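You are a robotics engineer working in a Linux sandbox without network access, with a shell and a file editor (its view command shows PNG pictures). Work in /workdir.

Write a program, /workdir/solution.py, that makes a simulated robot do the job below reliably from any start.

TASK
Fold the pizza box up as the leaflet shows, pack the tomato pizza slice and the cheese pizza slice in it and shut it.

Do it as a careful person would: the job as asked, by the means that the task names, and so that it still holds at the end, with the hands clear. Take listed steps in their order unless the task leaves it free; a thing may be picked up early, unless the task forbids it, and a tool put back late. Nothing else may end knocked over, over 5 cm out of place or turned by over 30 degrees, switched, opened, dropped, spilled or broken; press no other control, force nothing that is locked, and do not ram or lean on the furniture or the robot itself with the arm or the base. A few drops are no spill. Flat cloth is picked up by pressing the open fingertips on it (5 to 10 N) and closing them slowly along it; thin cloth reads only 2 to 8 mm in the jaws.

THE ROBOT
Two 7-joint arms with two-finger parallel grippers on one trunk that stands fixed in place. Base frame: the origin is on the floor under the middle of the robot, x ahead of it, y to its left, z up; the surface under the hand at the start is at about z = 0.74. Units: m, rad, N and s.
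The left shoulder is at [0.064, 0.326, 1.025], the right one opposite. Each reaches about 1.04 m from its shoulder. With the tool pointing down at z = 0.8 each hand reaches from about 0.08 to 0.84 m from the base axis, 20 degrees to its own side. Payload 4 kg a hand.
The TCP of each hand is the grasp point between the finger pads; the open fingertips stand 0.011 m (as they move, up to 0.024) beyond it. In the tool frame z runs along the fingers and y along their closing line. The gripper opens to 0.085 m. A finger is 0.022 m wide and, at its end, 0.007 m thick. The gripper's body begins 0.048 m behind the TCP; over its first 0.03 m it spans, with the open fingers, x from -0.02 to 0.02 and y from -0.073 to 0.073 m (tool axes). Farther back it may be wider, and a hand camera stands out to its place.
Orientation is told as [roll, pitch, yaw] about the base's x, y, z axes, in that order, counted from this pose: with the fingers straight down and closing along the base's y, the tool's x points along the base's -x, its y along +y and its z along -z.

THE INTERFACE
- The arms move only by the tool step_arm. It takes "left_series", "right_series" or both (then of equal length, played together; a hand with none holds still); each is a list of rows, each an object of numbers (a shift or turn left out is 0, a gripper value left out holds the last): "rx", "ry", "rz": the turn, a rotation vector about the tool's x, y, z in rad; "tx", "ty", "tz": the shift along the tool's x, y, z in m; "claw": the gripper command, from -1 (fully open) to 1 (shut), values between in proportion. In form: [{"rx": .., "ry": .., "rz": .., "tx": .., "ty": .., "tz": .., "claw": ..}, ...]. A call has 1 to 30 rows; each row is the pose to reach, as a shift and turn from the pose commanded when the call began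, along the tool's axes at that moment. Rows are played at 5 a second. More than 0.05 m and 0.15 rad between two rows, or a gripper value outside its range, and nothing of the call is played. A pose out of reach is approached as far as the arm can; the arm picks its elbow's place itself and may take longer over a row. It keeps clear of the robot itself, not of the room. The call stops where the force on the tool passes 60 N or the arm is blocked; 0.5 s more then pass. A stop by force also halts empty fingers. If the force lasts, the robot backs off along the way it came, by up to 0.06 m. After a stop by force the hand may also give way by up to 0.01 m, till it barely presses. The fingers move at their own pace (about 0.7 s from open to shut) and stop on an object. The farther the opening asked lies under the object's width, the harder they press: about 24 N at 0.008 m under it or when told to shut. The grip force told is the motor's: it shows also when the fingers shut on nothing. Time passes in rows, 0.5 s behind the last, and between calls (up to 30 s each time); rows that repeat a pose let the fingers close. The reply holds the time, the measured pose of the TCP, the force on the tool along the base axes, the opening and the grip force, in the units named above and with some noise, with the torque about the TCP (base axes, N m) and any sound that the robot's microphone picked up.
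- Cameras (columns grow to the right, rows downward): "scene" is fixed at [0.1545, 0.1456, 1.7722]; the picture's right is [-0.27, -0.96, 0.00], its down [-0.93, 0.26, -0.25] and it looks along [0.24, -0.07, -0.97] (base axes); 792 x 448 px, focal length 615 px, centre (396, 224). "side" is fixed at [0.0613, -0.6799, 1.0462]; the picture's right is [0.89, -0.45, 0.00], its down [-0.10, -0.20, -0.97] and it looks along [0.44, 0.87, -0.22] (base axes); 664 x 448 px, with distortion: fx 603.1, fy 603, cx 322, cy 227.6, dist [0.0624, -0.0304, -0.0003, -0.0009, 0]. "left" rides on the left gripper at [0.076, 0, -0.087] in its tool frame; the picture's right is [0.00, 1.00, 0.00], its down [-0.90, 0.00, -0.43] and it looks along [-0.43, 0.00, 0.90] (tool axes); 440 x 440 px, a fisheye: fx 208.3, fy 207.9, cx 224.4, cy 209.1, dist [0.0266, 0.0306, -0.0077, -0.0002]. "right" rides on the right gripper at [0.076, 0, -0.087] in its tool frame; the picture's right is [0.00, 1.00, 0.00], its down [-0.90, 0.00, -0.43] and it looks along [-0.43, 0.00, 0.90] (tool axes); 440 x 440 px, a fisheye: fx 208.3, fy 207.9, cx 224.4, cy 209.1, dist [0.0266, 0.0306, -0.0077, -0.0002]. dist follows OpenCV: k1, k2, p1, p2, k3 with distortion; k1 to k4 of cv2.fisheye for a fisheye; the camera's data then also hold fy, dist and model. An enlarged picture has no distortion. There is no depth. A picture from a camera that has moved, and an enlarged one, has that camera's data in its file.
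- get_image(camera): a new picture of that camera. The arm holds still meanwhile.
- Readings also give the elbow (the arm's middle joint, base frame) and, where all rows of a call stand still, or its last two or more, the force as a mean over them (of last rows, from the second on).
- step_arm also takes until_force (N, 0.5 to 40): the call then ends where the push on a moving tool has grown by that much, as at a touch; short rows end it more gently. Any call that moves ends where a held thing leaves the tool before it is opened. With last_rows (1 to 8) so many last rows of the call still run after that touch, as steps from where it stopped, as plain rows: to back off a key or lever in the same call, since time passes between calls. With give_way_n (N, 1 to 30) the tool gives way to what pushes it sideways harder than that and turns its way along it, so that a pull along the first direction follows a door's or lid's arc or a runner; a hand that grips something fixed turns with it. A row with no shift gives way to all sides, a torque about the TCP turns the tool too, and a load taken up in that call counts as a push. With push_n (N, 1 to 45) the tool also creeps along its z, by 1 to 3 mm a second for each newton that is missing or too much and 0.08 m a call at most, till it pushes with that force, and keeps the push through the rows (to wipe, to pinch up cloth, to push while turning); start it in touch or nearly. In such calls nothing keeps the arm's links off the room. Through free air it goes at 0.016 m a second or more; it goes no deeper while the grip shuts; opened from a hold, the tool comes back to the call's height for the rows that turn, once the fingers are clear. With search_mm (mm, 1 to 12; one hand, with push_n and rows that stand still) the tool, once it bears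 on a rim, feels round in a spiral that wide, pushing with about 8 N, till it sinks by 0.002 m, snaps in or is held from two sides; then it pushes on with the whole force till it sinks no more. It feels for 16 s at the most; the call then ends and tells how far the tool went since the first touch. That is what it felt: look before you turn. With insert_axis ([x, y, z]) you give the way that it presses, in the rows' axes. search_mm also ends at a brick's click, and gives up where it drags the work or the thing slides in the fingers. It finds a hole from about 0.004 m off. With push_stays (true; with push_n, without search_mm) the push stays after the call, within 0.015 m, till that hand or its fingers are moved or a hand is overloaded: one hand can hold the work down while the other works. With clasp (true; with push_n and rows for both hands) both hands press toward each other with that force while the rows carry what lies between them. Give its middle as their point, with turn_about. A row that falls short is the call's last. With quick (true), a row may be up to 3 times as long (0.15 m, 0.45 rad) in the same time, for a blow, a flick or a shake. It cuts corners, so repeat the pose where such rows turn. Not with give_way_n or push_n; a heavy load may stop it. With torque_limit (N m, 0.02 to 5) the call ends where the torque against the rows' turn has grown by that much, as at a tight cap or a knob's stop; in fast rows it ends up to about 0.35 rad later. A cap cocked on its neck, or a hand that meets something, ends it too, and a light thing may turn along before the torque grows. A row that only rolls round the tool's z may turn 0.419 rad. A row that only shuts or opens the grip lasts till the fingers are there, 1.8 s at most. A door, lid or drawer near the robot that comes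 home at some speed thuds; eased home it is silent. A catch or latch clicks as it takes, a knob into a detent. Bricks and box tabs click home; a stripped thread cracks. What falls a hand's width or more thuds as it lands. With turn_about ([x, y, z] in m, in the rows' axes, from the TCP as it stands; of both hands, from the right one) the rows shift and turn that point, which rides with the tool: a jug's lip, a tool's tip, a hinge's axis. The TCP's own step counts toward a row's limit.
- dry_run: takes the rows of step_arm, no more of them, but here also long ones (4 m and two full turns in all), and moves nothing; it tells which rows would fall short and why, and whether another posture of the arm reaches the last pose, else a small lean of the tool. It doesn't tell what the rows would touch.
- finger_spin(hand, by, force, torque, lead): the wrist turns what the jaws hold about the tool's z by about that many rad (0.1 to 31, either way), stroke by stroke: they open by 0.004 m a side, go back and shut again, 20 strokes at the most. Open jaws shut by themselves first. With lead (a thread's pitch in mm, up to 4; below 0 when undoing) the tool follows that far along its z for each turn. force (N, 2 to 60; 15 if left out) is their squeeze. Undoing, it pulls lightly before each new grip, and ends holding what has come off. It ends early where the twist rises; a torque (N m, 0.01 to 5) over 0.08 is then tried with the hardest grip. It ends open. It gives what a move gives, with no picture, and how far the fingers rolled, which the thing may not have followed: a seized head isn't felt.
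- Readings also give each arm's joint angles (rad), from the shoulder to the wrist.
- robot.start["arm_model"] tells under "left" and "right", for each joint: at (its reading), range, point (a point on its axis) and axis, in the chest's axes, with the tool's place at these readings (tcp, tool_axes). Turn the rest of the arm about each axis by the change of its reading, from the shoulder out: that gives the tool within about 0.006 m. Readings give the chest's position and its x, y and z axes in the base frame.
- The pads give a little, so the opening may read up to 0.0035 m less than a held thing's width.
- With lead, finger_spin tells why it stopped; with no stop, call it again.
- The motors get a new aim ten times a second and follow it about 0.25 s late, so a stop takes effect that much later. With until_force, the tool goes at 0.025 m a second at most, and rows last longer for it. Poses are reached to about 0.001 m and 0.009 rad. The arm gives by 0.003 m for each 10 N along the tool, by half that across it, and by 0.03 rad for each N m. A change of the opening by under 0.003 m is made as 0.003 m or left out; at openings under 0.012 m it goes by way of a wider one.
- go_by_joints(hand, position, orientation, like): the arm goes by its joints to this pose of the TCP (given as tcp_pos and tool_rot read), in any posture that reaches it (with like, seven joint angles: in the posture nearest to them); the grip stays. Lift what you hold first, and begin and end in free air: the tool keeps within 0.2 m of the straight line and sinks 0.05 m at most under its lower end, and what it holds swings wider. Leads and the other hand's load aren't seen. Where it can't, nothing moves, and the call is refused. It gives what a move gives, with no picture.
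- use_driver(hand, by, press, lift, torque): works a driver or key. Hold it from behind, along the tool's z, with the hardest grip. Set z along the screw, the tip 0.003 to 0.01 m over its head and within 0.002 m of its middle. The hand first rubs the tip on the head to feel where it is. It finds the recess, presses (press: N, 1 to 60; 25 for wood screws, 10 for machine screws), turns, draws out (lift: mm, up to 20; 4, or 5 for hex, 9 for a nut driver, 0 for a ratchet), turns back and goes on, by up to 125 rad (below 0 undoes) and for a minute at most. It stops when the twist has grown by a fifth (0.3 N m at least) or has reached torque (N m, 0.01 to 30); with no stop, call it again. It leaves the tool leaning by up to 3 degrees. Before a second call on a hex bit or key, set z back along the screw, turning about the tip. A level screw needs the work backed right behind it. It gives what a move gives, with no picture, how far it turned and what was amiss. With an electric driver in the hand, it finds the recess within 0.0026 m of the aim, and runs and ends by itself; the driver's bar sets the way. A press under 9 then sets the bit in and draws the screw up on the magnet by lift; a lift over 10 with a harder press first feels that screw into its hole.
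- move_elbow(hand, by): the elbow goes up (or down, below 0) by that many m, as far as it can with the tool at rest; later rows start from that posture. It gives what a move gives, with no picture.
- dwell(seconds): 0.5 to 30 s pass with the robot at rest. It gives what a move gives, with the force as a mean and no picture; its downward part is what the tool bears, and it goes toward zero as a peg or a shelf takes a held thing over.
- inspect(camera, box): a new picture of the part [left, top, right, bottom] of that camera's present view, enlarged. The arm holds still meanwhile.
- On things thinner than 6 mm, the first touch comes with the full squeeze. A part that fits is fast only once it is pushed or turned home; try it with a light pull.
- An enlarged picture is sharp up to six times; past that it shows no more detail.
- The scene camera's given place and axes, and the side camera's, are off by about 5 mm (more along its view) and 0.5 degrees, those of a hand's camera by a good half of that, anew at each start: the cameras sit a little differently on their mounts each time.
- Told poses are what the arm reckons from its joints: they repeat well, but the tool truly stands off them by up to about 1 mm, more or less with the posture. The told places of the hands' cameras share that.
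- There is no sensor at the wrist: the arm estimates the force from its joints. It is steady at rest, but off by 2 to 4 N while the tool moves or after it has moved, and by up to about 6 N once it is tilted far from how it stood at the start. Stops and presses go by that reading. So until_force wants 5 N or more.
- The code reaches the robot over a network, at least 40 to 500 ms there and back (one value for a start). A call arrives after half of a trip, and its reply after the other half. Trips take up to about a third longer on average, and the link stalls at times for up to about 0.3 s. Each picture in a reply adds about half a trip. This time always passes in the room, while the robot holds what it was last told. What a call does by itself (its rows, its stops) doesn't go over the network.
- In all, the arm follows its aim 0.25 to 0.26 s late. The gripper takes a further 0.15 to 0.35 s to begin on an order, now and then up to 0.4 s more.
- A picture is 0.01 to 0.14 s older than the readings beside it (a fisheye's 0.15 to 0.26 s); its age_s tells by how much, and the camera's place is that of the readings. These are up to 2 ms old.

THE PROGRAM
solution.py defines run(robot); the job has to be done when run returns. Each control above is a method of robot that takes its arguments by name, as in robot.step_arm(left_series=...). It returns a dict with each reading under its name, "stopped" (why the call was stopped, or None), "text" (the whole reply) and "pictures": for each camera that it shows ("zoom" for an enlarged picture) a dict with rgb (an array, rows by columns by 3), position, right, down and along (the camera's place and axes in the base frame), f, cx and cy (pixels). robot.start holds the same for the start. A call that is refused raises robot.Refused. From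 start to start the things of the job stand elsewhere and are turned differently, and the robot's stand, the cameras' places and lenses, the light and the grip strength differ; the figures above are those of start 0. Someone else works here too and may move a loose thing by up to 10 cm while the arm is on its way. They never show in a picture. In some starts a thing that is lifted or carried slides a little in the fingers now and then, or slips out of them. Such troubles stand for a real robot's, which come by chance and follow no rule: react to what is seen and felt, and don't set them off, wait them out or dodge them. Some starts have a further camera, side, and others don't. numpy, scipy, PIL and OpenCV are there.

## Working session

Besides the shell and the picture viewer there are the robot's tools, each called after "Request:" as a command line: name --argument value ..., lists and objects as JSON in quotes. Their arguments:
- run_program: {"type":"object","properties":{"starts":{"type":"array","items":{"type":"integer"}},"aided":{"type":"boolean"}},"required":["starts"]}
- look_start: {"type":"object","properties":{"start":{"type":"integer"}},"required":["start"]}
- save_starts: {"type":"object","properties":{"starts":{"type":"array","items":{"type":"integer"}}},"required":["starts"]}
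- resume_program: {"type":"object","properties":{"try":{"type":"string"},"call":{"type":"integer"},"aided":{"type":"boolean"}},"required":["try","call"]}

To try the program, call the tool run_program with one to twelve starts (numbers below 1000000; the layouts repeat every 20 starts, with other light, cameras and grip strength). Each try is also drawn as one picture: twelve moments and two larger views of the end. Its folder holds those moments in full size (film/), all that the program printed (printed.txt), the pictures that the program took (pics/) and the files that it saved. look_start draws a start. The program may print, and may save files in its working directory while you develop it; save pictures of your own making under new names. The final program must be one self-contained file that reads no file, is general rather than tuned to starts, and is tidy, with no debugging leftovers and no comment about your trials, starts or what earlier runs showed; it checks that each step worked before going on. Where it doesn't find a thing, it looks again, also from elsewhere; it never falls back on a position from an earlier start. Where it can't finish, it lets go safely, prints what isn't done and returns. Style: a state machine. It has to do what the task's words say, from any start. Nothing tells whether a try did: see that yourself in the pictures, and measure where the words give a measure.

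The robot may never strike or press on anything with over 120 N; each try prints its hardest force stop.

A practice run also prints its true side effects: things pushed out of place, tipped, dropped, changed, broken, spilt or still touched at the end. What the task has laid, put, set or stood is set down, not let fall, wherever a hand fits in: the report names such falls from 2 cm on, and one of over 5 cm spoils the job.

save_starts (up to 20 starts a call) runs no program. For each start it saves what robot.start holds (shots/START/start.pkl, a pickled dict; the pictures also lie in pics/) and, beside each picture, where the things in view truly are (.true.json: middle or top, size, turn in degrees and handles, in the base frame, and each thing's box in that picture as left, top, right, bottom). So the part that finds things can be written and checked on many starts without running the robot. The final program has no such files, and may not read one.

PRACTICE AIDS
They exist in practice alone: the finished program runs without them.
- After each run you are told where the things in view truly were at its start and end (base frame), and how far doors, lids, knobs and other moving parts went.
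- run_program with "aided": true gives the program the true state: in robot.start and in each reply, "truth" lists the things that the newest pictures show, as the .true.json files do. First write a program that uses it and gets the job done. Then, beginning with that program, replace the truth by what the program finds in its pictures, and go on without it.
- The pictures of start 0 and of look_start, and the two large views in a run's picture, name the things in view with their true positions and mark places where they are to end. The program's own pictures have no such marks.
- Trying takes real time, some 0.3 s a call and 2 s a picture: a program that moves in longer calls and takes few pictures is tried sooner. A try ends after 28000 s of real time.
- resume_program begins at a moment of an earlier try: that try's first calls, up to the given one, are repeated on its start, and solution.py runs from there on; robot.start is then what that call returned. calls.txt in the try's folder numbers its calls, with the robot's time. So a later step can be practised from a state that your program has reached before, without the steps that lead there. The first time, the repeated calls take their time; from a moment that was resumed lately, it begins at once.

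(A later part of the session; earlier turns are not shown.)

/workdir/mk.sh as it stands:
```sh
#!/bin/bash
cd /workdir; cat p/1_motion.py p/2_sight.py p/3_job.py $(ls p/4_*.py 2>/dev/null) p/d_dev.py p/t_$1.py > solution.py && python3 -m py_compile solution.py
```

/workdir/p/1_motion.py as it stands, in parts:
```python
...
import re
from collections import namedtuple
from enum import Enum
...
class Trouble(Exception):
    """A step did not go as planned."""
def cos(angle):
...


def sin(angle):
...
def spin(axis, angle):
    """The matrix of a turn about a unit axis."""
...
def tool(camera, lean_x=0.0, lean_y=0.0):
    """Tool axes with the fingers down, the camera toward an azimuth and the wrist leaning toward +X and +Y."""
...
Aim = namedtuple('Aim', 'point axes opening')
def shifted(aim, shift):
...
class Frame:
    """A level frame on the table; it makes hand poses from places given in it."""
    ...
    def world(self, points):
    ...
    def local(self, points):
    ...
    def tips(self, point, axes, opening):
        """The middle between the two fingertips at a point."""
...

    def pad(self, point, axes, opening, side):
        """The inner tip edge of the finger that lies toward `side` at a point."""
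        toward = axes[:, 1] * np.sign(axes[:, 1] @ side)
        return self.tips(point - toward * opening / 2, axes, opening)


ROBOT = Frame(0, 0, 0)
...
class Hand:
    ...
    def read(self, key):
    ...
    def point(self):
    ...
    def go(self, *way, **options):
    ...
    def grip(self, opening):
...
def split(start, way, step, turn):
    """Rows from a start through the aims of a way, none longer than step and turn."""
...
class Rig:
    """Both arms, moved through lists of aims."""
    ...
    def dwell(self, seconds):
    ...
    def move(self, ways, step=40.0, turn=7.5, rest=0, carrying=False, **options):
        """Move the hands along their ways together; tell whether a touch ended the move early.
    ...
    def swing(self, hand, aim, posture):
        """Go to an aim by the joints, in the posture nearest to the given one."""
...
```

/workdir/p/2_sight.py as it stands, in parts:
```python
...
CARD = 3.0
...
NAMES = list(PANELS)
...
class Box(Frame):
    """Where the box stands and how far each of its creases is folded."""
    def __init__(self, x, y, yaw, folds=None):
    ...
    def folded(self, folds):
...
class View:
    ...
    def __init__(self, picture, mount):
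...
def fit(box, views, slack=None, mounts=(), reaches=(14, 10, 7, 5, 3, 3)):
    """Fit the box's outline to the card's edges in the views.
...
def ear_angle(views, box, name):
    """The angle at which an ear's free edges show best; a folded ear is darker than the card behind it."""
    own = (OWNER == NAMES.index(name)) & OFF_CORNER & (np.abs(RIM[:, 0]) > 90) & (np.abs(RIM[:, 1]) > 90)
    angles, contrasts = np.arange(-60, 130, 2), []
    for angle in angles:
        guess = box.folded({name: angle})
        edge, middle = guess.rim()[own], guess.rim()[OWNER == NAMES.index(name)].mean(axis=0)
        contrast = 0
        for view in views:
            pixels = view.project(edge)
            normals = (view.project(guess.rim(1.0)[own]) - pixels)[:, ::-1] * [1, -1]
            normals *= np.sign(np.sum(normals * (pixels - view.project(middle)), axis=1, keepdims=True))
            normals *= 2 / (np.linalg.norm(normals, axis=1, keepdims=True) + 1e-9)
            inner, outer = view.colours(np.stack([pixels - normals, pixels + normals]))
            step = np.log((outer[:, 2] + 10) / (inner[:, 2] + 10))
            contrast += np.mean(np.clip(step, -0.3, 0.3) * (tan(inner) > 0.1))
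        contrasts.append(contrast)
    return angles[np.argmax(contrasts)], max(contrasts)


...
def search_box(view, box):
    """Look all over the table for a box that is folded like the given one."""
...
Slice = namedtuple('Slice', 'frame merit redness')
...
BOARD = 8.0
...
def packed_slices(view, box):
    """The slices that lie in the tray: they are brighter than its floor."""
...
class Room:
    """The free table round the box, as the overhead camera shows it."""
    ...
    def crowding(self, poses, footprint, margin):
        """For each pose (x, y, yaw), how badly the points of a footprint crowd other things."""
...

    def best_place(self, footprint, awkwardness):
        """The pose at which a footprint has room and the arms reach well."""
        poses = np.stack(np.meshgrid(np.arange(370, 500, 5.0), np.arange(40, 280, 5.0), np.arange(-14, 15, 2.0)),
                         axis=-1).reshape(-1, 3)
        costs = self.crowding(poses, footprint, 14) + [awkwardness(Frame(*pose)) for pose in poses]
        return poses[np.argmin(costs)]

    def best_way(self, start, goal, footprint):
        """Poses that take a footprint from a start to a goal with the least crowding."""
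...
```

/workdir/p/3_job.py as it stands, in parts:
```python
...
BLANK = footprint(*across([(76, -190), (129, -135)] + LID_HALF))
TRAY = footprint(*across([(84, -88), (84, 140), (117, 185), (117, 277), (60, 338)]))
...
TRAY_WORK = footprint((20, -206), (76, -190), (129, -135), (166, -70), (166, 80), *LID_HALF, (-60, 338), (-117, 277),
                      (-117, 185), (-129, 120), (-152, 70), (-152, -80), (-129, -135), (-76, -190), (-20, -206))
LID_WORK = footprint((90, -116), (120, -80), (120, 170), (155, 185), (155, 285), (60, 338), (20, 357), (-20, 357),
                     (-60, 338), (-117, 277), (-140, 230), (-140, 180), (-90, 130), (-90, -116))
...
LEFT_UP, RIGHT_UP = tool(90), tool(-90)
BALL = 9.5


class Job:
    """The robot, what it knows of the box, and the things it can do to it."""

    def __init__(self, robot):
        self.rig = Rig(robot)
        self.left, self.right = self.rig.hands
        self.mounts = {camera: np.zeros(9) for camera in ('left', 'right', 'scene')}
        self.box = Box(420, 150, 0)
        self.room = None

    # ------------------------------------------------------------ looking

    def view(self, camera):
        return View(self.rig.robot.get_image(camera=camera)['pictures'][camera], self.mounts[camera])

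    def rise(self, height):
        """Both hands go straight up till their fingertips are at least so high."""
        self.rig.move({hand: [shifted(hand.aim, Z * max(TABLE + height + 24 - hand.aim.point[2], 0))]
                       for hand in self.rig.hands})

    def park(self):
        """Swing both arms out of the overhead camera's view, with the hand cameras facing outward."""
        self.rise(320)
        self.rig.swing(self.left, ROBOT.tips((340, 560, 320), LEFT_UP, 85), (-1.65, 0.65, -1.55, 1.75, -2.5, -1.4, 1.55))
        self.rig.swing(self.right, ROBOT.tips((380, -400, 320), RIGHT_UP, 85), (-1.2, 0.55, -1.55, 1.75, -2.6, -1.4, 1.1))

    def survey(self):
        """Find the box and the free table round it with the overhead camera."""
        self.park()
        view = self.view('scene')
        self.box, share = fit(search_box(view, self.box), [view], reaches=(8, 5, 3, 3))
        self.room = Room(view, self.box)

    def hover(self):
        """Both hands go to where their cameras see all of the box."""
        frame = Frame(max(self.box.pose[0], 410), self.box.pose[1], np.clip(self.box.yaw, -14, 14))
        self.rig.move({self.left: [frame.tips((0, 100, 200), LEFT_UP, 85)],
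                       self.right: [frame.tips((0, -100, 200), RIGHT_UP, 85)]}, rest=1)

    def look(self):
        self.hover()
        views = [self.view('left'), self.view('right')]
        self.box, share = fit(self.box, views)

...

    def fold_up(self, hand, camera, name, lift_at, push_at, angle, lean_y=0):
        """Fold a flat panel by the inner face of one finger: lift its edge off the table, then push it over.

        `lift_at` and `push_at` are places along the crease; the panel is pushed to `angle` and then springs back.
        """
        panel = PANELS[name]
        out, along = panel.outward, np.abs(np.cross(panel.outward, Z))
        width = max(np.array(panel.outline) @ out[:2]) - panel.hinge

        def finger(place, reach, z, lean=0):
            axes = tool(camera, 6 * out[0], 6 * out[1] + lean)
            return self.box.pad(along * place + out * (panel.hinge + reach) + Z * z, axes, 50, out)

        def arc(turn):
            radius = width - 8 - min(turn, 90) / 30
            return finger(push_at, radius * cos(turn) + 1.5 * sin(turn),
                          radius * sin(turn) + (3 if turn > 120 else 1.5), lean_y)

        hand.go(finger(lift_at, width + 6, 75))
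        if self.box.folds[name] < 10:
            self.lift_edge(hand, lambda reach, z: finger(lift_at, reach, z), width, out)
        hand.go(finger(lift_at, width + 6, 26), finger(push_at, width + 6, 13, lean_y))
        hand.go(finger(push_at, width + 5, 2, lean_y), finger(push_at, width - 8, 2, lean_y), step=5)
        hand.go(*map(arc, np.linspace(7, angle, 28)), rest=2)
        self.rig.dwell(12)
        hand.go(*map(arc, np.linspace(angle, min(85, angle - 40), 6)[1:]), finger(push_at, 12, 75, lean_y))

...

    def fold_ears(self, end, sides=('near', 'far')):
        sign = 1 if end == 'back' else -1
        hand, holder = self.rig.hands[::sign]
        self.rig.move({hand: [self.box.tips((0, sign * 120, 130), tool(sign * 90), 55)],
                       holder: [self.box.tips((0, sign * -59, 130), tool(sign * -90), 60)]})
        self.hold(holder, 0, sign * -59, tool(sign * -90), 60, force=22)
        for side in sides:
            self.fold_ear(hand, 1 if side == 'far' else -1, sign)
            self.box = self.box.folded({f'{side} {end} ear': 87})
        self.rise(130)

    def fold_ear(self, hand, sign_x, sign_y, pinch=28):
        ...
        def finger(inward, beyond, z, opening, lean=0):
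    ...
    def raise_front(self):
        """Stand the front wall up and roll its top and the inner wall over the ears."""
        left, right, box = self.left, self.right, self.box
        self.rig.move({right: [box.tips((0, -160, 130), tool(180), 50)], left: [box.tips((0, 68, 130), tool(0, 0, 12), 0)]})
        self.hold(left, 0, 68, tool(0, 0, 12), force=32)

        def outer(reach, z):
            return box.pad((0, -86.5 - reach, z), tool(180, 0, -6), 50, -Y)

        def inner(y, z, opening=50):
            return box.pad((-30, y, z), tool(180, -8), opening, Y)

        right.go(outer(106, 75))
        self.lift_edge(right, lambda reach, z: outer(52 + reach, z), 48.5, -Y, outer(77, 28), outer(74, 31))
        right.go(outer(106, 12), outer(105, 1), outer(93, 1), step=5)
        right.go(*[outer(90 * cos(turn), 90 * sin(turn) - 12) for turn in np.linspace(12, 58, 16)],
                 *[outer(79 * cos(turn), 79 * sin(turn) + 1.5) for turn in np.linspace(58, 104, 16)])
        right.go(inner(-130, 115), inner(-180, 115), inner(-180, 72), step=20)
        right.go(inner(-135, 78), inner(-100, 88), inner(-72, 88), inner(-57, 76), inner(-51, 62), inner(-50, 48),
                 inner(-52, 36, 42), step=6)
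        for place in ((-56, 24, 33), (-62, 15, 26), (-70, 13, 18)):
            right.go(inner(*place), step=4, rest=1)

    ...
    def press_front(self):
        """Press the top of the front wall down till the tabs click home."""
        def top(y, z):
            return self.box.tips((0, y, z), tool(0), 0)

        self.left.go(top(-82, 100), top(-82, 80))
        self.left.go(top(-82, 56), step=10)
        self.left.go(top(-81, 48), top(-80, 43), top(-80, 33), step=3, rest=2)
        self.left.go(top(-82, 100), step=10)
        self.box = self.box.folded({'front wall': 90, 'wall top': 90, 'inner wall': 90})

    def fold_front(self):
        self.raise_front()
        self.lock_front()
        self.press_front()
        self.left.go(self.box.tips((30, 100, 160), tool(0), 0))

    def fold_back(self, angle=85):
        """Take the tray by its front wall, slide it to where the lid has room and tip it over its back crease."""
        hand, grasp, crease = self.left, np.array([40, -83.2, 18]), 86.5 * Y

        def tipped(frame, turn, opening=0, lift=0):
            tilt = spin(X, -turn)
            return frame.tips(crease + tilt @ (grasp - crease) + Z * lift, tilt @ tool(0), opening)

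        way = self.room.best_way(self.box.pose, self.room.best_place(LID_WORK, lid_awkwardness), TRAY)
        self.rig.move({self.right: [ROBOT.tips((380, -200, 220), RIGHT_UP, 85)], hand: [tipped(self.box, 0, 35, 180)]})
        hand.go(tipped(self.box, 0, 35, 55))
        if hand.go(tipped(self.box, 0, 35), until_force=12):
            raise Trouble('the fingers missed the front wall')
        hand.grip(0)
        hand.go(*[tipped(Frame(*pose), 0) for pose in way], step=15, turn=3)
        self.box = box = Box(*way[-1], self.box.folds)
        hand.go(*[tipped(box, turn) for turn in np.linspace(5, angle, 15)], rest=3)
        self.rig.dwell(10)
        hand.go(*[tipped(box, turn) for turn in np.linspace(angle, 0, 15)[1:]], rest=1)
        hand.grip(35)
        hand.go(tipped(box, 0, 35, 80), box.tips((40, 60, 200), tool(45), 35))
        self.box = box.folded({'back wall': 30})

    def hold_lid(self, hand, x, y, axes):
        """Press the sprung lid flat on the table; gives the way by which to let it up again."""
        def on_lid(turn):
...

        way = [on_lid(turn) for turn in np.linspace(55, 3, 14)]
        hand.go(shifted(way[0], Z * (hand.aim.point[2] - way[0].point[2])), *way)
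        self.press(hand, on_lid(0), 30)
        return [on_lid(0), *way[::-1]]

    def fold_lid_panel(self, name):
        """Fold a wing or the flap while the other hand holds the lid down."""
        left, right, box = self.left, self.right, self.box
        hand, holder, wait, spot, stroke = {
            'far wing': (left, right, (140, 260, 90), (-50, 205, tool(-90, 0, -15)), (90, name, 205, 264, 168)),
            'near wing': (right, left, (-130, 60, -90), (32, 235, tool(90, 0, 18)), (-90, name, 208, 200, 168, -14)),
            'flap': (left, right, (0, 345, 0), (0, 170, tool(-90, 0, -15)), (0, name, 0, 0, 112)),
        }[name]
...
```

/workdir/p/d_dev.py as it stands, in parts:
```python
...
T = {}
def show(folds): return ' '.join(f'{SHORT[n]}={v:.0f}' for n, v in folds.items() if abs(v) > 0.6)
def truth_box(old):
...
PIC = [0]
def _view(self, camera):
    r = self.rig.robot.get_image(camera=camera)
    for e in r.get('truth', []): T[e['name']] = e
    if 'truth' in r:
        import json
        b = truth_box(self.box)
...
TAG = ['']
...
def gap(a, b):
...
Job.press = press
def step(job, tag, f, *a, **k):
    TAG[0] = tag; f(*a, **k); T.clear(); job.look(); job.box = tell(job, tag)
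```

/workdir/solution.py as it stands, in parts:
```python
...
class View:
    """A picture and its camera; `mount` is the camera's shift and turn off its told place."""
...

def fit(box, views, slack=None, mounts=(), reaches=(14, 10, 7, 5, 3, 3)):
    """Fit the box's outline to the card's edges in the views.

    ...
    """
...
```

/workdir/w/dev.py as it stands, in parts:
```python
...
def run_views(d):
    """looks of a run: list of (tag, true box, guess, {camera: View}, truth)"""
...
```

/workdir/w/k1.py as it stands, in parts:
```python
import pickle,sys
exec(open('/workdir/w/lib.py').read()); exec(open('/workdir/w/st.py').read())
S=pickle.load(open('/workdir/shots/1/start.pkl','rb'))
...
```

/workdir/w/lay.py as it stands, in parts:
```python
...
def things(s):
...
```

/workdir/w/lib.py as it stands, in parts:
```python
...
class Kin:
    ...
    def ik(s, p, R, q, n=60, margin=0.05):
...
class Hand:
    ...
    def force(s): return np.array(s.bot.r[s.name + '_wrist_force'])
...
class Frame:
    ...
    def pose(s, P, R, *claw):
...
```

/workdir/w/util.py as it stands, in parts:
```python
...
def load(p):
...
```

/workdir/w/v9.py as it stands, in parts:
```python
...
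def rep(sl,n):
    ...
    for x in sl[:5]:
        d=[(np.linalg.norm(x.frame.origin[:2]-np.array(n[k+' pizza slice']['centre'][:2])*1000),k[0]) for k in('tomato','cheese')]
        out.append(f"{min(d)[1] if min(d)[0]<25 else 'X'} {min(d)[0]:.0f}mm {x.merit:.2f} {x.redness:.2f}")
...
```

```bash
cd /workdir; python3 - <<'E'
s=open('p/3_job.py').read()
def between(a,b,new):
    global s
    i=s.index(a); j=s.index(b,i) if b else len(s)
    s=s[:i]+new+s[j:]
between("    def __init__(self, robot):","    # ------------------------------------------------------------ looking",'''    def __init__(self, robot):
        self.rig = Rig(robot)
        self.left, self.right = self.rig.hands
        self.mounts = {camera: np.zeros(9) for camera in ('left', 'right', 'scene')}
        self.box = Box(420, 150, 0)
        self.views = []
        self.overhead = None
        self.calibrated = False

''')
between("    def park(self):","    def fold_up(",'''    def park(self, by_joints=False):
        """Move both arms out of the overhead camera's view; by the joints, they also take up their working postures."""
        aims = {self.left: ROBOT.tips((340, 560, 320), LEFT_UP, 85), self.right: ROBOT.tips((380, -400, 320), RIGHT_UP, 85)}
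        self.rise(320)
        if by_joints:
            for hand, aim in aims.items():
                self.rig.swing(hand, aim, POSTURES[hand.name])
        self.rig.move({hand: [aim] for hand, aim in aims.items()}, rest=1)

    def survey(self, by_joints=False):
        """Find the box anew with the overhead camera."""
        self.park(by_joints)
        self.overhead = self.view('scene')
        self.box, _ = fit(search_box(self.overhead, self.box), [self.overhead], reaches=(8, 5, 3, 3))

    def hover(self):
        """Both hands go to where their cameras see all of the box."""
        frame = Frame(max(self.box.pose[0], 410), self.box.pose[1], np.clip(self.box.yaw, -14, 14))
        self.rise(200)
        self.rig.move({self.left: [frame.tips((0, 155 if self.box.folds['back wall'] else 100, 200), LEFT_UP, 85)],
                       self.right: [frame.tips((0, -100, 200), RIGHT_UP, 85)]}, rest=1)

    def look(self, guesses=()):
        """Measure the box from above; if it is not where it was, search for it from overhead."""
        for _ in range(3):
            self.hover()
            self.views = [self.view('left'), self.view('right')]
            box, share = measure(self.box, self.views, guesses)
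            if share > 0.62:
                self.box = box
                return
            self.survey()
        raise Trouble('the box cannot be made out')

    def glance(self, hand):
        """Make sure from close by that the box still is where it was measured."""
        box, share = measure(self.box, [self.view(hand.name)])
        if share < 0.3 or np.abs(box.pose - self.box.pose).max() > 8:
            raise Trouble('the box has been moved')

    def calibrate(self):
        """Learn how the cameras sit on their mounts from views of the flat blank with the hands turned."""
        self.survey(by_joints=True)
        frame = Frame(*np.clip(self.box.pose[:2], (410, 100), (440, 160)), 0)
        views = [self.overhead]
        for left, right in (((0, 260, 90), (0, 0, -90)), ((60, 130, 180), (-60, -130, 0)), ((0, 30, 90), (0, -170, -90)),
                            ((-30, 130, 0), (60, -130, 180)), ((0, 100, 90), (0, -100, -90))):
            self.rig.move({hand: [frame.tips((x, y, 200), tool(camera), 85)]
                           for hand, (x, y, camera) in ((self.left, left), (self.right, right))}, rest=1)
            views += [self.view('left'), self.view('right')]
        self.box, share = fit(self.box, views, mounts=list(self.mounts.values()))
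        self.calibrated = share > 0.75
        if not self.calibrated:
            for mount in self.mounts.values():
                mount[:] = 0

    # ------------------------------------------------------------ holding and moving the box

    def press(self, hand, aim, force):
        """Lower fingertips that stand just over their aim till they press on it with about that force."""
        free = hand.read('wrist_force')[2]
        trial = force / 3
        hand.go(shifted(aim, -Z * trial), step=5, rest=2)
        felt = abs(hand.read('wrist_force')[2] - free)
        hand.go(shifted(aim, -Z * trial * np.clip(force / max(felt, 1), 1, 2)), step=5)

    def hold(self, hand, x, y, axes, opening=0, force=30):
        """Press a flat part of the box down on the table."""
        hand.go(self.box.tips((x, y, 75), axes, opening), rest=1)
        self.glance(hand)
        if hand.go(self.box.tips((x, y, 10), axes, opening), until_force=12):
            raise Trouble('something is in the way of the holding hand')
        self.press(hand, self.box.tips((x, y, CARD), axes, opening), force)

    def blank_has_room(self):
        room = Room(self.overhead, self.box)
        best = room.best_place(TRAY_WORK, tray_awkwardness)
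        return room.cost(self.box.pose, TRAY_WORK, tray_awkwardness) < room.cost(best, TRAY_WORK, tray_awkwardness) + 1.5

    def drag_blank(self):
        """Slide the flat blank with both hands to where there is room to fold it."""
        room = Room(self.overhead, self.box)
        frames = [Frame(*pose) for pose in room.best_way(self.box.pose, room.best_place(TRAY_WORK, tray_awkwardness), BLANK)]
        spots = {self.left: (40, 200, LEFT_UP), self.right: (0, -65, RIGHT_UP)}
        self.rig.move({hand: [self.box.tips((x, y, 130), axes, 0)] for hand, (x, y, axes) in spots.items()})
        for hand, spot in spots.items():
            self.hold(hand, *spot, force=12)
        self.rig.move({hand: [self.box.transfer(hand.aim, frame) for frame in frames] for hand in spots},
                      step=12, turn=3, rest=2)
        self.rig.move({hand: [shifted(hand.aim, hand.give * (1, 1, 0) + Z * 15)] for hand in spots}, step=8)
        self.box = Box(*frames[-1].origin[:2], frames[-1].yaw)
        self.survey()

    # ------------------------------------------------------------ folding

''')
between("        def arc(turn):","    def fold_ears(",'''        def arc(turn, radius=None):
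            radius = radius or width - 8 - min(turn, 90) / 30
            return finger(push_at, radius * cos(turn) + 1.5 * sin(turn),
                          radius * sin(turn) + (3 if turn > 120 else 1.8), lean_y)

        begin = max(self.box.folds[name] - 35, 0)
        if self.box.folds[name] < 25:
            hand.go(finger(lift_at, width + 6, 75))
            self.lift_edge(hand, lambda reach, z: finger(lift_at, reach, z), width, out, 48)
        else:
            hand.go(shifted(arc(begin, width + 6), Z * 70))
        hand.go(shifted(arc(begin, width + 6), Z * 11))
        hand.go(arc(begin, width + 5), arc(begin), step=5)
        hand.go(*map(arc, np.linspace(begin + 7, angle, 28)), rest=2)
        self.rig.dwell(12)
        hand.go(*map(arc, np.linspace(angle, min(85, angle - 40), 6)[1:]), finger(push_at, 12, 75, lean_y))

    def lift_edge(self, hand, finger, width, out, angle, *onward):
        """Wedge a finger against the edge of a flat panel and lever it up; a raised panel pushes the finger back."""
        for _ in range(3):
            hand.go(finger(width + 6, 8))
            hand.go(finger(width + 5, -1.8), finger(width - 14.5, -1.8), step=4)
            hand.go(*[finger((width - 13.5) * cos(turn), (width - 3) * sin(turn) - 2) for turn in range(4, angle + 1, 4)],
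                    *onward, rest=2)
            pushed_back = hand.give @ self.box.axes @ out
            hand.go(finger(width + 6, width * sin(angle) + 2))
            if pushed_back > 3:
                return
        raise Trouble('the edge of a panel did not come off the table')

    def fold_side(self, side):
        sign = 1 if side == 'far' else -1
        hand, holder = self.rig.hands[::sign]
        self.rig.move({hand: [self.box.tips((sign * 110, sign * 100, 130), tool(sign * 90), 50)],
                       holder: [self.box.tips((sign * -40, sign * -50, 130), tool(sign * -90), 0)]})
        self.hold(holder, sign * -40, sign * -50, tool(sign * -90))
        self.fold_up(hand, sign * 90, f'{side} side', sign * -50, sign * 60, 165)
        self.box = self.box.folded({f'{side} side': 90, f'{side} front ear': -30, f'{side} back ear': -30})

    def open_ears(self, end):
        """The sides whose ear at this end is not folded in."""
        return [side for side in ('near', 'far') if ear_angle(self.views, self.box, f'{side} {end} ear') < 70]

''')
s=s.replace('''    def fold_ears(self, end, sides=('near', 'far')):
        sign = 1 if end == 'back' else -1
''','''    def fold_ears(self, end):
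        sign, sides = 1 if end == 'back' else -1, self.open_ears(end)
''')
s=s.replace('''{f'{side} {end} ear': 87})
        self.rise(130)
''','''{f'{side} {end} ear': 87})
''')
s=s.replace('''        right.go(outer(106, 75))
        self.lift_edge(right, lambda reach, z: outer(52 + reach, z), 48.5, -Y, outer(77, 28), outer(74, 31))
        right.go(outer(106, 12), outer(105, 1), outer(93, 1), step=5)
        right.go(*[outer(90 * cos(turn), 90 * sin(turn) - 12) for turn in np.linspace(12, 58, 16)],
                 *[outer(79 * cos(turn), 79 * sin(turn) + 1.5) for turn in np.linspace(58, 104, 16)])
''','''        if box.folds['front wall'] < 30:
            right.go(outer(106, 75))
            self.lift_edge(right, lambda reach, z: outer(52 + reach, z), 48.5, -Y, 36, outer(77, 28), outer(74, 31))
            right.go(outer(106, 12), outer(105, 1), outer(93, 1), step=5)
            right.go(*[outer(90 * cos(turn), 90 * sin(turn) - 12) for turn in np.linspace(12, 58, 16)],
                     *[outer(79 * cos(turn), 79 * sin(turn) + 1.5) for turn in np.linspace(58, 104, 16)])
''')
s=s.replace('''        self.box = self.box.folded({'front wall': 90, 'wall top': 90, 'inner wall': 90})

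    def fold_front(self):
''','''
    def fold_front(self):
''')
s=s.replace('''        self.left.go(self.box.tips((30, 100, 160), tool(0), 0))
''','''        self.left.go(self.box.tips((30, 100, 160), tool(0), 0))
        self.box = self.box.folded(dict.fromkeys(FRONT, 90))
''')
s=s.replace("def fold_back(self, angle=85):","def fold_back(self):")
between("        way = self.room.best_way(self.box.pose, self.room.best_place(LID_WORK","        hand.grip(35)",'''        self.park()
        room = Room(self.view('scene'), self.box)
        way = room.best_way(self.box.pose, room.best_place(LID_WORK, lid_awkwardness), TRAY)
        hand.go(tipped(self.box, 0, 35, 180))
        hand.go(tipped(self.box, 0, 35, 55), rest=1)
        self.glance(hand)
        if hand.go(tipped(self.box, 0, 35), until_force=12):
            raise Trouble('the fingers missed the front wall')
        hand.grip(0)
        hand.go(*[tipped(Frame(*pose), 0) for pose in way], step=15, turn=3, carrying=True)
        self.box = box = Box(*way[-1], self.box.folds)
        hand.go(*[tipped(box, turn) for turn in np.linspace(5, 85, 15)], rest=3, carrying=True)
        self.rig.dwell(10)
        hand.go(*[tipped(box, turn) for turn in np.linspace(85, 0, 15)[1:]], rest=1, carrying=True)
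''')
s=s.replace('''        hand.go(shifted(way[0], Z * (hand.aim.point[2] - way[0].point[2])), *way)
''','''        hand.go(shifted(way[0], Z * (hand.aim.point[2] - way[0].point[2])), way[0], rest=1)
        self.glance(hand)
        hand.go(*way)
''')
s=s.replace("(90, name, 205, 264, 168)","(90, name, 205, 264, 170)").replace("(-90, name, 208, 200, 168, -14)","(-90, name, 208, 200, 170, -14)")
s=s.replace('''BALL = 9.5
''','''POSTURES = {'left': (-1.65, 0.65, -1.55, 1.75, -2.5, -1.4, 1.55), 'right': (-1.2, 0.55, -1.55, 1.75, -2.6, -1.4, 1.1)}
FRONT = ('front wall', 'wall top', 'inner wall')
''')
s+='''
    # ------------------------------------------------------------ packing

    def packed(self):
        return packed_slices(self.views[1], self.box)

    def find_slice(self, wanted):
        """Look for the slices that are still wanted, from overhead and then from over the table; tomato comes first."""
        self.park()
        slices = loose_slices(self.view('scene'), self.box, (470, -30), 330, 3.0)
        for x, y in ((420, -100), (520, -100), (420, -220)):
            if not slices:
                self.right.go(ROBOT.tips((x, y, 220), RIGHT_UP, 85), rest=1)
                slices = loose_slices(self.view('right'), self.box, (x, y), 260, 2.0)
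        if not slices:
            raise Trouble('no slice is to be seen')
        return max(slices[:wanted], key=lambda found: found.redness).frame

    def hover_over_slice(self, frame):
        """Bring the open right hand right over a slice, following it if it has been moved."""
        self.right.go(frame.tips((0, 0, 200), RIGHT_UP, 85))
        for height in (130, 70, 70, 70):
            self.right.go(frame.tips((0, 0, height), RIGHT_UP, 85), rest=2)
            slices = loose_slices(self.view('right'), self.box, frame.origin[:2], 190, 1.5)
            if not slices:
                break
            aimed, frame = frame, min((found.frame for found in slices),
                                      key=lambda other: np.linalg.norm(other.origin - frame.origin))
            if np.linalg.norm(aimed.origin - frame.origin) < 12 and abs(aimed.yaw - frame.yaw) < 20 and height == 70:
                return frame
        raise Trouble('the slice is no longer where it was seen')

    def grasp_slice(self, frame):
        """Take a slice across its width, well above its bottom and gently enough not to dent it."""
        hand = self.right
        hand.go(frame.tips((0, 0, 40), RIGHT_UP, 70), rest=1)
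        if hand.go(frame.tips((0, 0, BOARD + GRASP), RIGHT_UP, 70), until_force=7, step=4):
            raise Trouble('a finger came down on something beside the slice')
        for opening in (56, 50, 47, 44):
            hand.go(frame.tips((0, 0, BOARD + GRASP), RIGHT_UP, opening), rest=4)
            if hand.read('gripper_force') > 1.6:
                return
        raise Trouble('the fingers found no slice between them')

    def pack_slice(self):
        hand, packed = self.right, self.packed()
        x = -35 if packed and self.box.local(packed[0].frame.origin)[0] > 0 else 35
        frame = self.hover_over_slice(self.find_slice(2 - len(packed)))
        self.left.go(self.box.tips((0, 155, 200), LEFT_UP, 85))
        self.grasp_slice(frame)

        def over_tray(z, opening=hand.aim.opening):
            return self.box.tips((x, 2, z), RIGHT_UP, opening)

        hand.go(shifted(hand.aim, Z * (78 - BOARD - GRASP)), step=15, carrying=True)
        hand.go(over_tray(78), step=20, rest=1, carrying=True)
        self.glance(self.left)
        hand.go(over_tray(25), step=12, carrying=True)
        hand.go(over_tray(CARD + GRASP + 0.5), step=4, rest=2, carrying=True)
        hand.go(over_tray(CARD + GRASP + 0.5, 55), rest=4)
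        hand.go(over_tray(80, 55), step=15)

    # ------------------------------------------------------------ shutting

    def fingers(self, point, axes):
        """The half open fingers with the middle of their rounded ends at a point."""
        return self.box.tips(point + axes[:, 2] * FINGER_END, axes, 40)

    def behind_lid(self, elevation, reach=145, gap=0):
        """The left fingers against the lid's outside when it has swung so far; a low lid is pushed by its edge."""
        axes = tool(90, 0, np.interp(elevation, [95, 140], [25, 0]))
        wall = min(90, 0.9 * elevation + 3)
        hinge = np.array([0, 86.5 + 48.1 * cos(wall), 1.5 + 48.1 * sin(wall)])
        along, outward = spin(X, elevation) @ Y, spin(X, elevation) @ -Z
        if elevation < 65:
            return self.fingers(hinge + along * 163 + outward * 1.5 + axes @ (11, 0, 16) + Y * gap, axes)
        return self.fingers(hinge + along * reach + outward * (1.5 + FINGER_END), axes)

    def shut(self):
        """Swing the lid over with the left hand while the right one steadies the box and then tucks the flap in."""
        left, right, box = self.left, self.right, self.box
        steadying, tucking = tool(-90, 0, -40), tool(-90, 0, -15)
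        start = self.behind_lid(20, gap=20)
        self.rig.move({left: [shifted(start, Z * 120)], right: [self.fingers((0, -110, 120), steadying)]})
        right.go(self.fingers((0, -84, 70), steadying), rest=1)
        self.glance(right)
        self.press(right, self.fingers((0, -83, 51 + FINGER_END), steadying), 15)
        left.go(start)
        left.go(*map(self.behind_lid, np.linspace(20, 130, 30)))
        left.go(*map(self.behind_lid, np.linspace(131, 142, 12), np.linspace(137, 50, 12)))
        right.go(self.fingers((0, -83, 68), steadying), step=5)
        right.go(self.fingers((0, -130, 80), tucking))
        left.go(*[self.behind_lid(elevation, 50) for elevation in np.linspace(145, 159, 6)], rest=2)
        right.go(*[self.fingers((0, y, z), tucking) for y, z in ((-112, 72), (-100, 68), (-90, 64), (-82, 63))], step=5)
        for elevation, y in ((162, -82.5), (165, -83.5), (168, -85), (171, -87)):
            self.rig.move({left: [self.behind_lid(elevation, 50)], right: [self.fingers((0, y, 63), tucking)]}, rest=2)
        right.go(self.fingers((0, -125, 70), tucking), step=10)
        left.go(self.behind_lid(182, 50), step=2, rest=2)
        self.rig.move({left: [box.tips((0, 38, 110), LEFT_UP, 40)], right: [box.tips((0, -200, 150), RIGHT_UP, 85)]})
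        left.go(box.tips((0, -50, 110), LEFT_UP, 40), box.tips((0, -50, 70), LEFT_UP, 40))
        left.go(box.tips((0, -50, 50.5), LEFT_UP, 40), step=3, rest=2)
        self.rig.dwell(10)
        left.go(box.tips((0, -50, 130), LEFT_UP, 40), step=10)
        self.box = box.folded(dict.fromkeys(('back wall', 'lid', 'flap', 'far wing', 'near wing'), 90))

    def let_go(self):
        """Open the fingers a little, so that they hold nothing, and lift the hands clear."""
        self.rig.move({hand: [Aim(hand.point, hand.axes, min(hand.opening + 12, 85))] for hand in self.rig.hands}, rest=4)
        self.rise(200)
'''
s=s.replace('''FRONT = ('front wall', 'wall top', 'inner wall')
''','''FRONT = ('front wall', 'wall top', 'inner wall')
FINGER_END = 9.5
GRASP = 7.0
''')
open('p/3_job.py','w').write(s)

s=open('p/2_sight.py').read()
s=s.replace("    return angles[np.argmax(contrasts)], max(contrasts)","    return angles[np.argmax(contrasts)]")
s=s.replace('''    def best_place(self, footprint, awkwardness):''','''    def cost(self, pose, footprint, awkwardness):
        return self.crowding(pose, footprint, 14) + awkwardness(Frame(*pose))

    def best_place(self, footprint, awkwardness):''')
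s=s.replace('''        costs = self.crowding(poses, footprint, 14) + [awkwardness(Frame(*pose)) for pose in poses]
        return poses[np.argmin(costs)]''','''        return min(poses, key=lambda pose: self.cost(pose, footprint, awkwardness))''')
open('p/2_sight.py','w').write(s)
s=open('p/1_motion.py').read()
s=s.replace('''    def pad(self, point, axes, opening, side):''','''    def transfer(self, aim, other):
        """The aim that stands in another frame as the given one stands in this."""
        return Aim(other.world(self.local(aim.point)), other.axes @ self.axes.T @ aim.axes, aim.opening)

    def pad(self, point, axes, opening, side):''')
open('p/1_motion.py','w').write(s)
E
cat > p/4_states.py <<'E'


# ---------------------------------------------------------------- the state machine

class State(Enum):
    FIND = 'finding the blank'
    PLACE = 'sliding the blank to where there is room'
    FAR_SIDE = 'folding up the far side wall'
    NEAR_SIDE = 'folding up the near side wall'
    FRONT_EARS = 'folding in the front ears'
    BACK_EARS = 'folding in the back ears'
    FRONT = 'rolling the front wall over and locking it'
    BACK = 'folding up the back wall'
    FAR_WING = "folding the lid's far wing"
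    NEAR_WING = "folding the lid's near wing"
    FLAP = "folding the lid's flap"
    PACK = 'packing the two slices'
    SHUT = 'shutting the lid'


Step = namedtuple('Step', 'act done guesses tries', defaults=((), 3))


def steps(job):
    """For each state its action, the check that it has worked and the ways in which the box may then be folded."""
    def fold(act, name, least):
        return Step(act, lambda: job.box.folds[name] > least, [{name: angle} for angle in (0, 40, 75, 110)])

    return {
        State.FIND: Step(job.calibrate, lambda: job.calibrated),
        State.PLACE: Step(job.drag_blank, job.blank_has_room),
        State.FAR_SIDE: fold(lambda: job.fold_side('far'), 'far side', 82),
        State.NEAR_SIDE: fold(lambda: job.fold_side('near'), 'near side', 82),
        State.FRONT_EARS: Step(lambda: job.fold_ears('front'), lambda: not job.open_ears('front')),
        State.BACK_EARS: Step(lambda: job.fold_ears('back'), lambda: not job.open_ears('back')),
        State.FRONT: Step(job.fold_front, lambda: job.box.folds['front wall'] > 80 and job.rig.clicks >= 2,
                          [dict.fromkeys(FRONT, angle) for angle in (0, 30, 55, 90)]),
        State.BACK: Step(job.fold_back, lambda: job.box.folds['back wall'] > 20, [{'back wall': 0}, {'back wall': 30}]),
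        State.FAR_WING: fold(lambda: job.fold_lid_panel('far wing'), 'far wing', 90),
        State.NEAR_WING: fold(lambda: job.fold_lid_panel('near wing'), 'near wing', 90),
        State.FLAP: fold(lambda: job.fold_lid_panel('flap'), 'flap', 45),
        State.PACK: Step(job.pack_slice, lambda: len(job.packed()) >= 2, tries=6),
        State.SHUT: Step(job.shut, lambda: job.box.folds['lid'] > 84,
                         [{'back wall': 90, 'lid': 90}, {'back wall': 60, 'lid': 50}, {'back wall': 30, 'lid': 0}], 1),
    }


def attempt(job, state, step):
    """Act once and look at what has come of it."""
    try:
        step.act()
    except Trouble as trouble:
        print(f'Trouble while {state.value}: {trouble}')
        job.let_go()
    if job.calibrated:
        job.look(step.guesses)


def run(robot):
    job = Job(robot)
    table, waiting, tries = steps(job), list(State), 0
    try:
        while waiting:
            state, step = waiting[0], table[waiting[0]]
            if step.done():
                waiting, tries = waiting[1:], 0
            elif tries < step.tries:
                tries += 1
                attempt(job, state, step)
            else:
                raise Trouble(f'{state.value} did not work in {tries} tries')
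        job.park()
        print('The box is folded, packed and shut.')
    except Trouble as trouble:
        print(f'Giving up: {trouble}. Not done: ' + '; '.join(state.value for state in waiting) + '.')
        with suppress(Trouble):
            job.let_go()
E
sed -i 's/^from collections import namedtuple/from collections import namedtuple\nfrom contextlib import suppress/' p/1_motion.py
python3 - <<'E'
s=open('/workdir/p/d_dev.py').read()
s=s[:s.index('def step(job')]
s+='''_measure = measure
def measure(box, views, guesses=()):
    b, share = _measure(box, views, guesses)
    t = truth_box(b)
    if len(views) == 1: print(f'   glance {share:.2f}', b.pose - box.pose, 'true-est', t.pose - box.pose)
    else: print(f'[{JOB[0].rig.reply["time"]:.0f}s] {TAG[0]} {share:.2f} at', b.pose, 'err', b.pose - t.pose, '| true', show(t.folds), '| off', show({n: b.folds[n] - t.folds[n] for n in t.folds if abs(b.folds[n] - t.folds[n]) > 3 and 'ear' not in n.split()}), 'clicks', JOB[0].rig.clicks)
    return b, share
_attempt = attempt; JOB = [None]
def attempt(job, state, step):
    TAG[0] = state.name; JOB[0] = job; _attempt(job, state, step)
    if state.name == 'FIND': print('   mounts', *job.mounts.values())
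    if state.name == 'PLACE':
        room = Room(job.overhead, job.box); best = room.best_place(TRAY_WORK, tray_awkwardness)
        print('   best', best, room.cost(best, TRAY_WORK, tray_awkwardness), 'now', room.cost(job.box.pose, TRAY_WORK, tray_awkwardness))
    if 'EARS' in state.name: print('   ears', [ear_angle(job.views, job.box, n) for n in NAMES if 'ear' in n.split()])
    if state.name == 'PACK':
        print('   packed', [(job.box.local(s.frame.origin)[:2], s.frame.yaw, round(float(s.merit), 2)) for s in job.packed()], [(n[0], job.box.local(np.array(e['centre']) * 1000), e['yaw'], e['tilt']) for n, e in T.items() if 'slice' in n])
    if state.name == 'SHUT':
        b = job.box
        job.rig.move({job.left: [b.tips((0, 150, 90), tool(90), 85)], job.right: [b.tips((0, -120, 90), tool(-90), 85)]}, rest=1); job.view('left'); job.view('right')
        job.rig.move({job.left: [b.tips((-80, 20, 90), tool(180), 85)], job.right: [b.tips((100, -120, 150), tool(-45), 85)]}, rest=1); job.view('left'); job.view('right')
        job.hover()
_loose = loose_slices
def loose_slices(*a):
    r = _loose(*a)
    print('   loose', [(s.frame.origin[:2], s.frame.yaw, round(float(s.merit), 2)) for s in r], [(n[0], e['centre'], e['yaw'], e['tilt']) for n, e in T.items() if 'slice' in n]); return r
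_grasp = Job.grasp_slice
def grasp(self, frame):
    _grasp(self, frame); print('   grasp', self.right.opening, self.right.read('gripper_force'))
Job.grasp_slice = grasp
_call = Rig.call
def call(self, name, **a):
    r = _call(self, name, **a)
    if self.reply.get('heard'): print('   heard', TAG[0], self.reply['heard'])
    return r
Rig.call = call
'''
s=s.replace("    r = self.rig.robot.get_image(camera=camera)\n","    r = self.rig.robot.get_image(camera=camera)\n    if r['time'] > PIC[0] + 1.5: T.clear()\n    PIC[0] = r['time']\n")
open('/workdir/p/d_dev.py','w').write(s)
E
: > p/t_a.py; ./mk.sh a; grep -o '"time"\|time' runs/041_start4/calls.txt | head -1; python3 - <<'E'
import pickle
S=pickle.load(open('/workdir/shots/1/start.pkl','rb')); print(S.keys())
E
grep -n "get_image" w/*.py | head -3
```

```text
dict_keys(['stopped', 'text', 'time', 'left_tcp_pos', 'left_tool_rot', 'left_wrist_force', 'left_ft_torque', 'left_opening', 'left_gripper_force', 'left_joint angles', 'left_elbow', 'right_tcp_pos', 'right_tool_rot', 'right_wrist_force', 'right_ft_torque', 'right_opening', 'right_gripper_force', 'right_joint angles', 'right_elbow', 'chest position', 'chest axes', 'pictures', 'arm_model'])
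w/lib.py:134:            r = s.robot.get_image(camera=c); s.cams.update(r['pictures'])
```

```bash
cd /workdir; python3 - <<'E'
s=open('p/d_dev.py').read()
s=s.replace("    if r['time'] > PIC[0] + 1.5: T.clear()\n    PIC[0] = r['time']\n","    if self.rig.reply['time'] != PIC[0]: T.clear()\n    PIC[0] = self.rig.reply['time']\n")
open('p/d_dev.py','w').write(s)
s=open('p/3_job.py').read()
s=s.replace('''        return [side for side in ('near', 'far') if ear_angle(self.views, self.box, f'{side} {end} ear') < 70]
''','''        ears = {side: f'{side} {end} ear' for side in ('near', 'far')}
        return [side for side, ear in ears.items() if min(self.box.folds[ear], ear_angle(self.views, self.box, ear)) < 70]
''')
open('p/3_job.py','w').write(s)
E
./mk.sh a; cd w; cat > v8.py <<'E'
from dev import *
for L in run_views(sys.argv[1]):
    tag=L['tag']; V=list(L['views'].values()); t=L['true']; g=L['guess']
    if t.folds['near side']>50 and not t.folds['front wall']>50 and len(V)==2:
        b=t.folded({n:87 for n in NAMES if 'ear' in n.split()})
        print(tag,[(n,t.folds[n],int(ear_angle(V,b,n))) for n in NAMES if 'ear' in n.split()])
E
python3 v8.py /workdir/runs/041_start4
cat > fake.py <<'E'
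# offline dry run of solution.py's motions: gripper-gripper clearance and reach
import sys,pickle
src=open('/workdir/solution.py').read(); exec(src)
from dev import survey
import lay
ns2={}; exec(open('/workdir/w/lib.py').read(),ns2)
S=pickle.load(open('/workdir/shots/1/start.pkl','rb'))
K={n:ns2['Kin'](S['arm_model'][n],np.array(S['chest position']),S['chest axes']) for n in('left','right')}
Q={}; worst={}
class R: start=S
def fsend(self,rows,**o):
    for i in range(len(next(iter(rows.values())))):
        for h,a in rows.items():
            h.aim=a[i]
            if h.name in Q and IK:
                Q[h.name],e=K[h.name].ik(a[i].point/1000,a[i].axes,Q[h.name],n=25,margin=.02)
                if e>.002: worst[TAG[0]+' IK '+h.name]=min(worst.get(TAG[0]+' IK '+h.name,(0,)),(-round(e*1000),job.box.local(a[i].point).round().tolist(),Q[h.name].round(2).tolist()))
        if np.linalg.norm(self.left.aim.point-self.right.aim.point)<300 and not IK:
            g=gap(self.left.aim,self.right.aim)
            worst[TAG[0]]=min(worst.get(TAG[0],(1e9,)),(round(g),job.box.local(self.left.aim.point).round().tolist(),job.box.local(self.right.aim.point).round().tolist()))
Rig.send=fsend; Rig.call=lambda *a,**k:None
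def swing(self,h,aim,like): h.aim=aim; Q[h.name]=np.array(like)
Rig.swing=swing
Hand.give=property(lambda s:np.zeros(3))
def lift(self,hand,finger,width,out,*on):
    try: _lift(self,hand,finger,width,out,*on)
    except Trouble: pass
_lift=Job.lift_edge; Job.lift_edge=lift; Job.press=_press; Job.glance=lambda *a:None
Job.open_ears=lambda *a:['near','far']; Job.packed=lambda s:[]
_read=Hand.read; Hand.read=lambda s,k: 2 if k=='gripper_force' else _read(s,k)
Job.grasp_slice=_grasp
IK=len(sys.argv)>2
for s in eval(sys.argv[1]):
    F,sc,Ls,Rs=survey(s); job=Job(R); worst.clear(); Q.clear()
    job.view=lambda c:View(sc,np.zeros(9))
    TAG[0]='survey'; job.survey(True); b=job.box; job.survey=lambda **k:job.park(); fit=lambda *a,**k:(b,1); job.calibrate(); exec(src[src.index('def fit('):src.index('def measure(')])
    def st(tag,f,*a): TAG[0]=tag; f(*a); job.hover()
    st('drag',job.drag_blank)
    for side in ('far', 'near'): st(side + ' side', job.fold_side, side)
    for end in ('front', 'back'): st(end + ' ears', job.fold_ears, end)
    st('front', job.fold_front); st('back', job.fold_back)
    for name in ('far wing', 'near wing', 'flap'): st(name, job.fold_lid_panel, name)
    for k in ('tomato','cheese'):
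        e=lay.things(s)[k+' pizza slice']; fr=Frame(*np.array(e['centre'][:2])*1000,(e['yaw']+110)%180-110)
        job.find_slice=lambda n:(job.park(),fr)[1]; loose_slices=lambda *a:[Slice(fr,1,0)]
        st(k,job.pack_slice)
    st('shut',job.shut)
    for k,v in worst.items():
        if not IK or 'IK' in k: print(s,k,v)
E
time python3 fake.py [1]; time python3 fake.py "[0,2,5,8,11]" ik
```

```text
near side [('far front ear', -32.8, -34), ('far back ear', -32.8, -30), ('near front ear', -24.9, -24), ('near back ear', -24.9, -26)]
front ears [('far front ear', 88.1, 88), ('far back ear', -32.8, -32), ('near front ear', 85.4, 84), ('near back ear', -24.9, -24)]
back ears [('far front ear', 88.0, 88), ('far back ear', 86.8, 86), ('near front ear', 85.3, 84), ('near back ear', 86.9, 92)]
1 survey (94, [-18.0, 100.0, 211.0], [37.0, -136.0, 211.0])
1 drag (124, [0.0, 100.0, 211.0], [0.0, -100.0, 211.0])
1 far side (24, [82.0, -50.0, 55.0], [-40.0, -50.0, 7.0])
1 near side (24, [40.0, 50.0, 7.0], [-82.0, 50.0, 55.0])
1 front ears (41, [0.0, 59.0, 7.0], [-68.0, -58.0, 39.0])
1 back ears (41, [-68.0, 58.0, 39.0], [0.0, -59.0, 7.0])
1 front (24, [0.0, -82.0, 77.0], [-100.0, -150.0, 154.0])
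1 back (124, [0.0, 100.0, 244.0], [0.0, -100.0, 244.0])
1 far wing (10, [26.0, 264.0, 31.0], [-50.0, 199.0, 6.0])
1 near wing (7, [32.0, 242.0, 6.0], [-72.0, 208.0, 49.0])
1 flap (21, [0.0, 266.0, 52.0], [0.0, 164.0, 6.0])
1 tomato (77, [0.0, 155.0, 211.0], [35.0, 2.0, 55.0])
1 cheese (77, [0.0, 155.0, 211.0], [35.0, 2.0, 55.0])
1 shut (66, [0.0, 40.0, 84.0], [0.0, -88.0, 76.0])
0 back IK right (-8, [116.0, -482.0, 333.0], [-0.92, 0.1, -1.03, 1.72, -3.03, -1.37, 1.41])
2 cheese IK right (-9, [-10.0, -428.0, 333.0], [-0.87, 0.1, -0.95, 1.71, -3.03, -1.37, 1.46])
real	0m5.647s
user	0m5.521s
sys	0m0.154s

real	0m26.208s
user	0m24.744s
sys	0m0.388s
```

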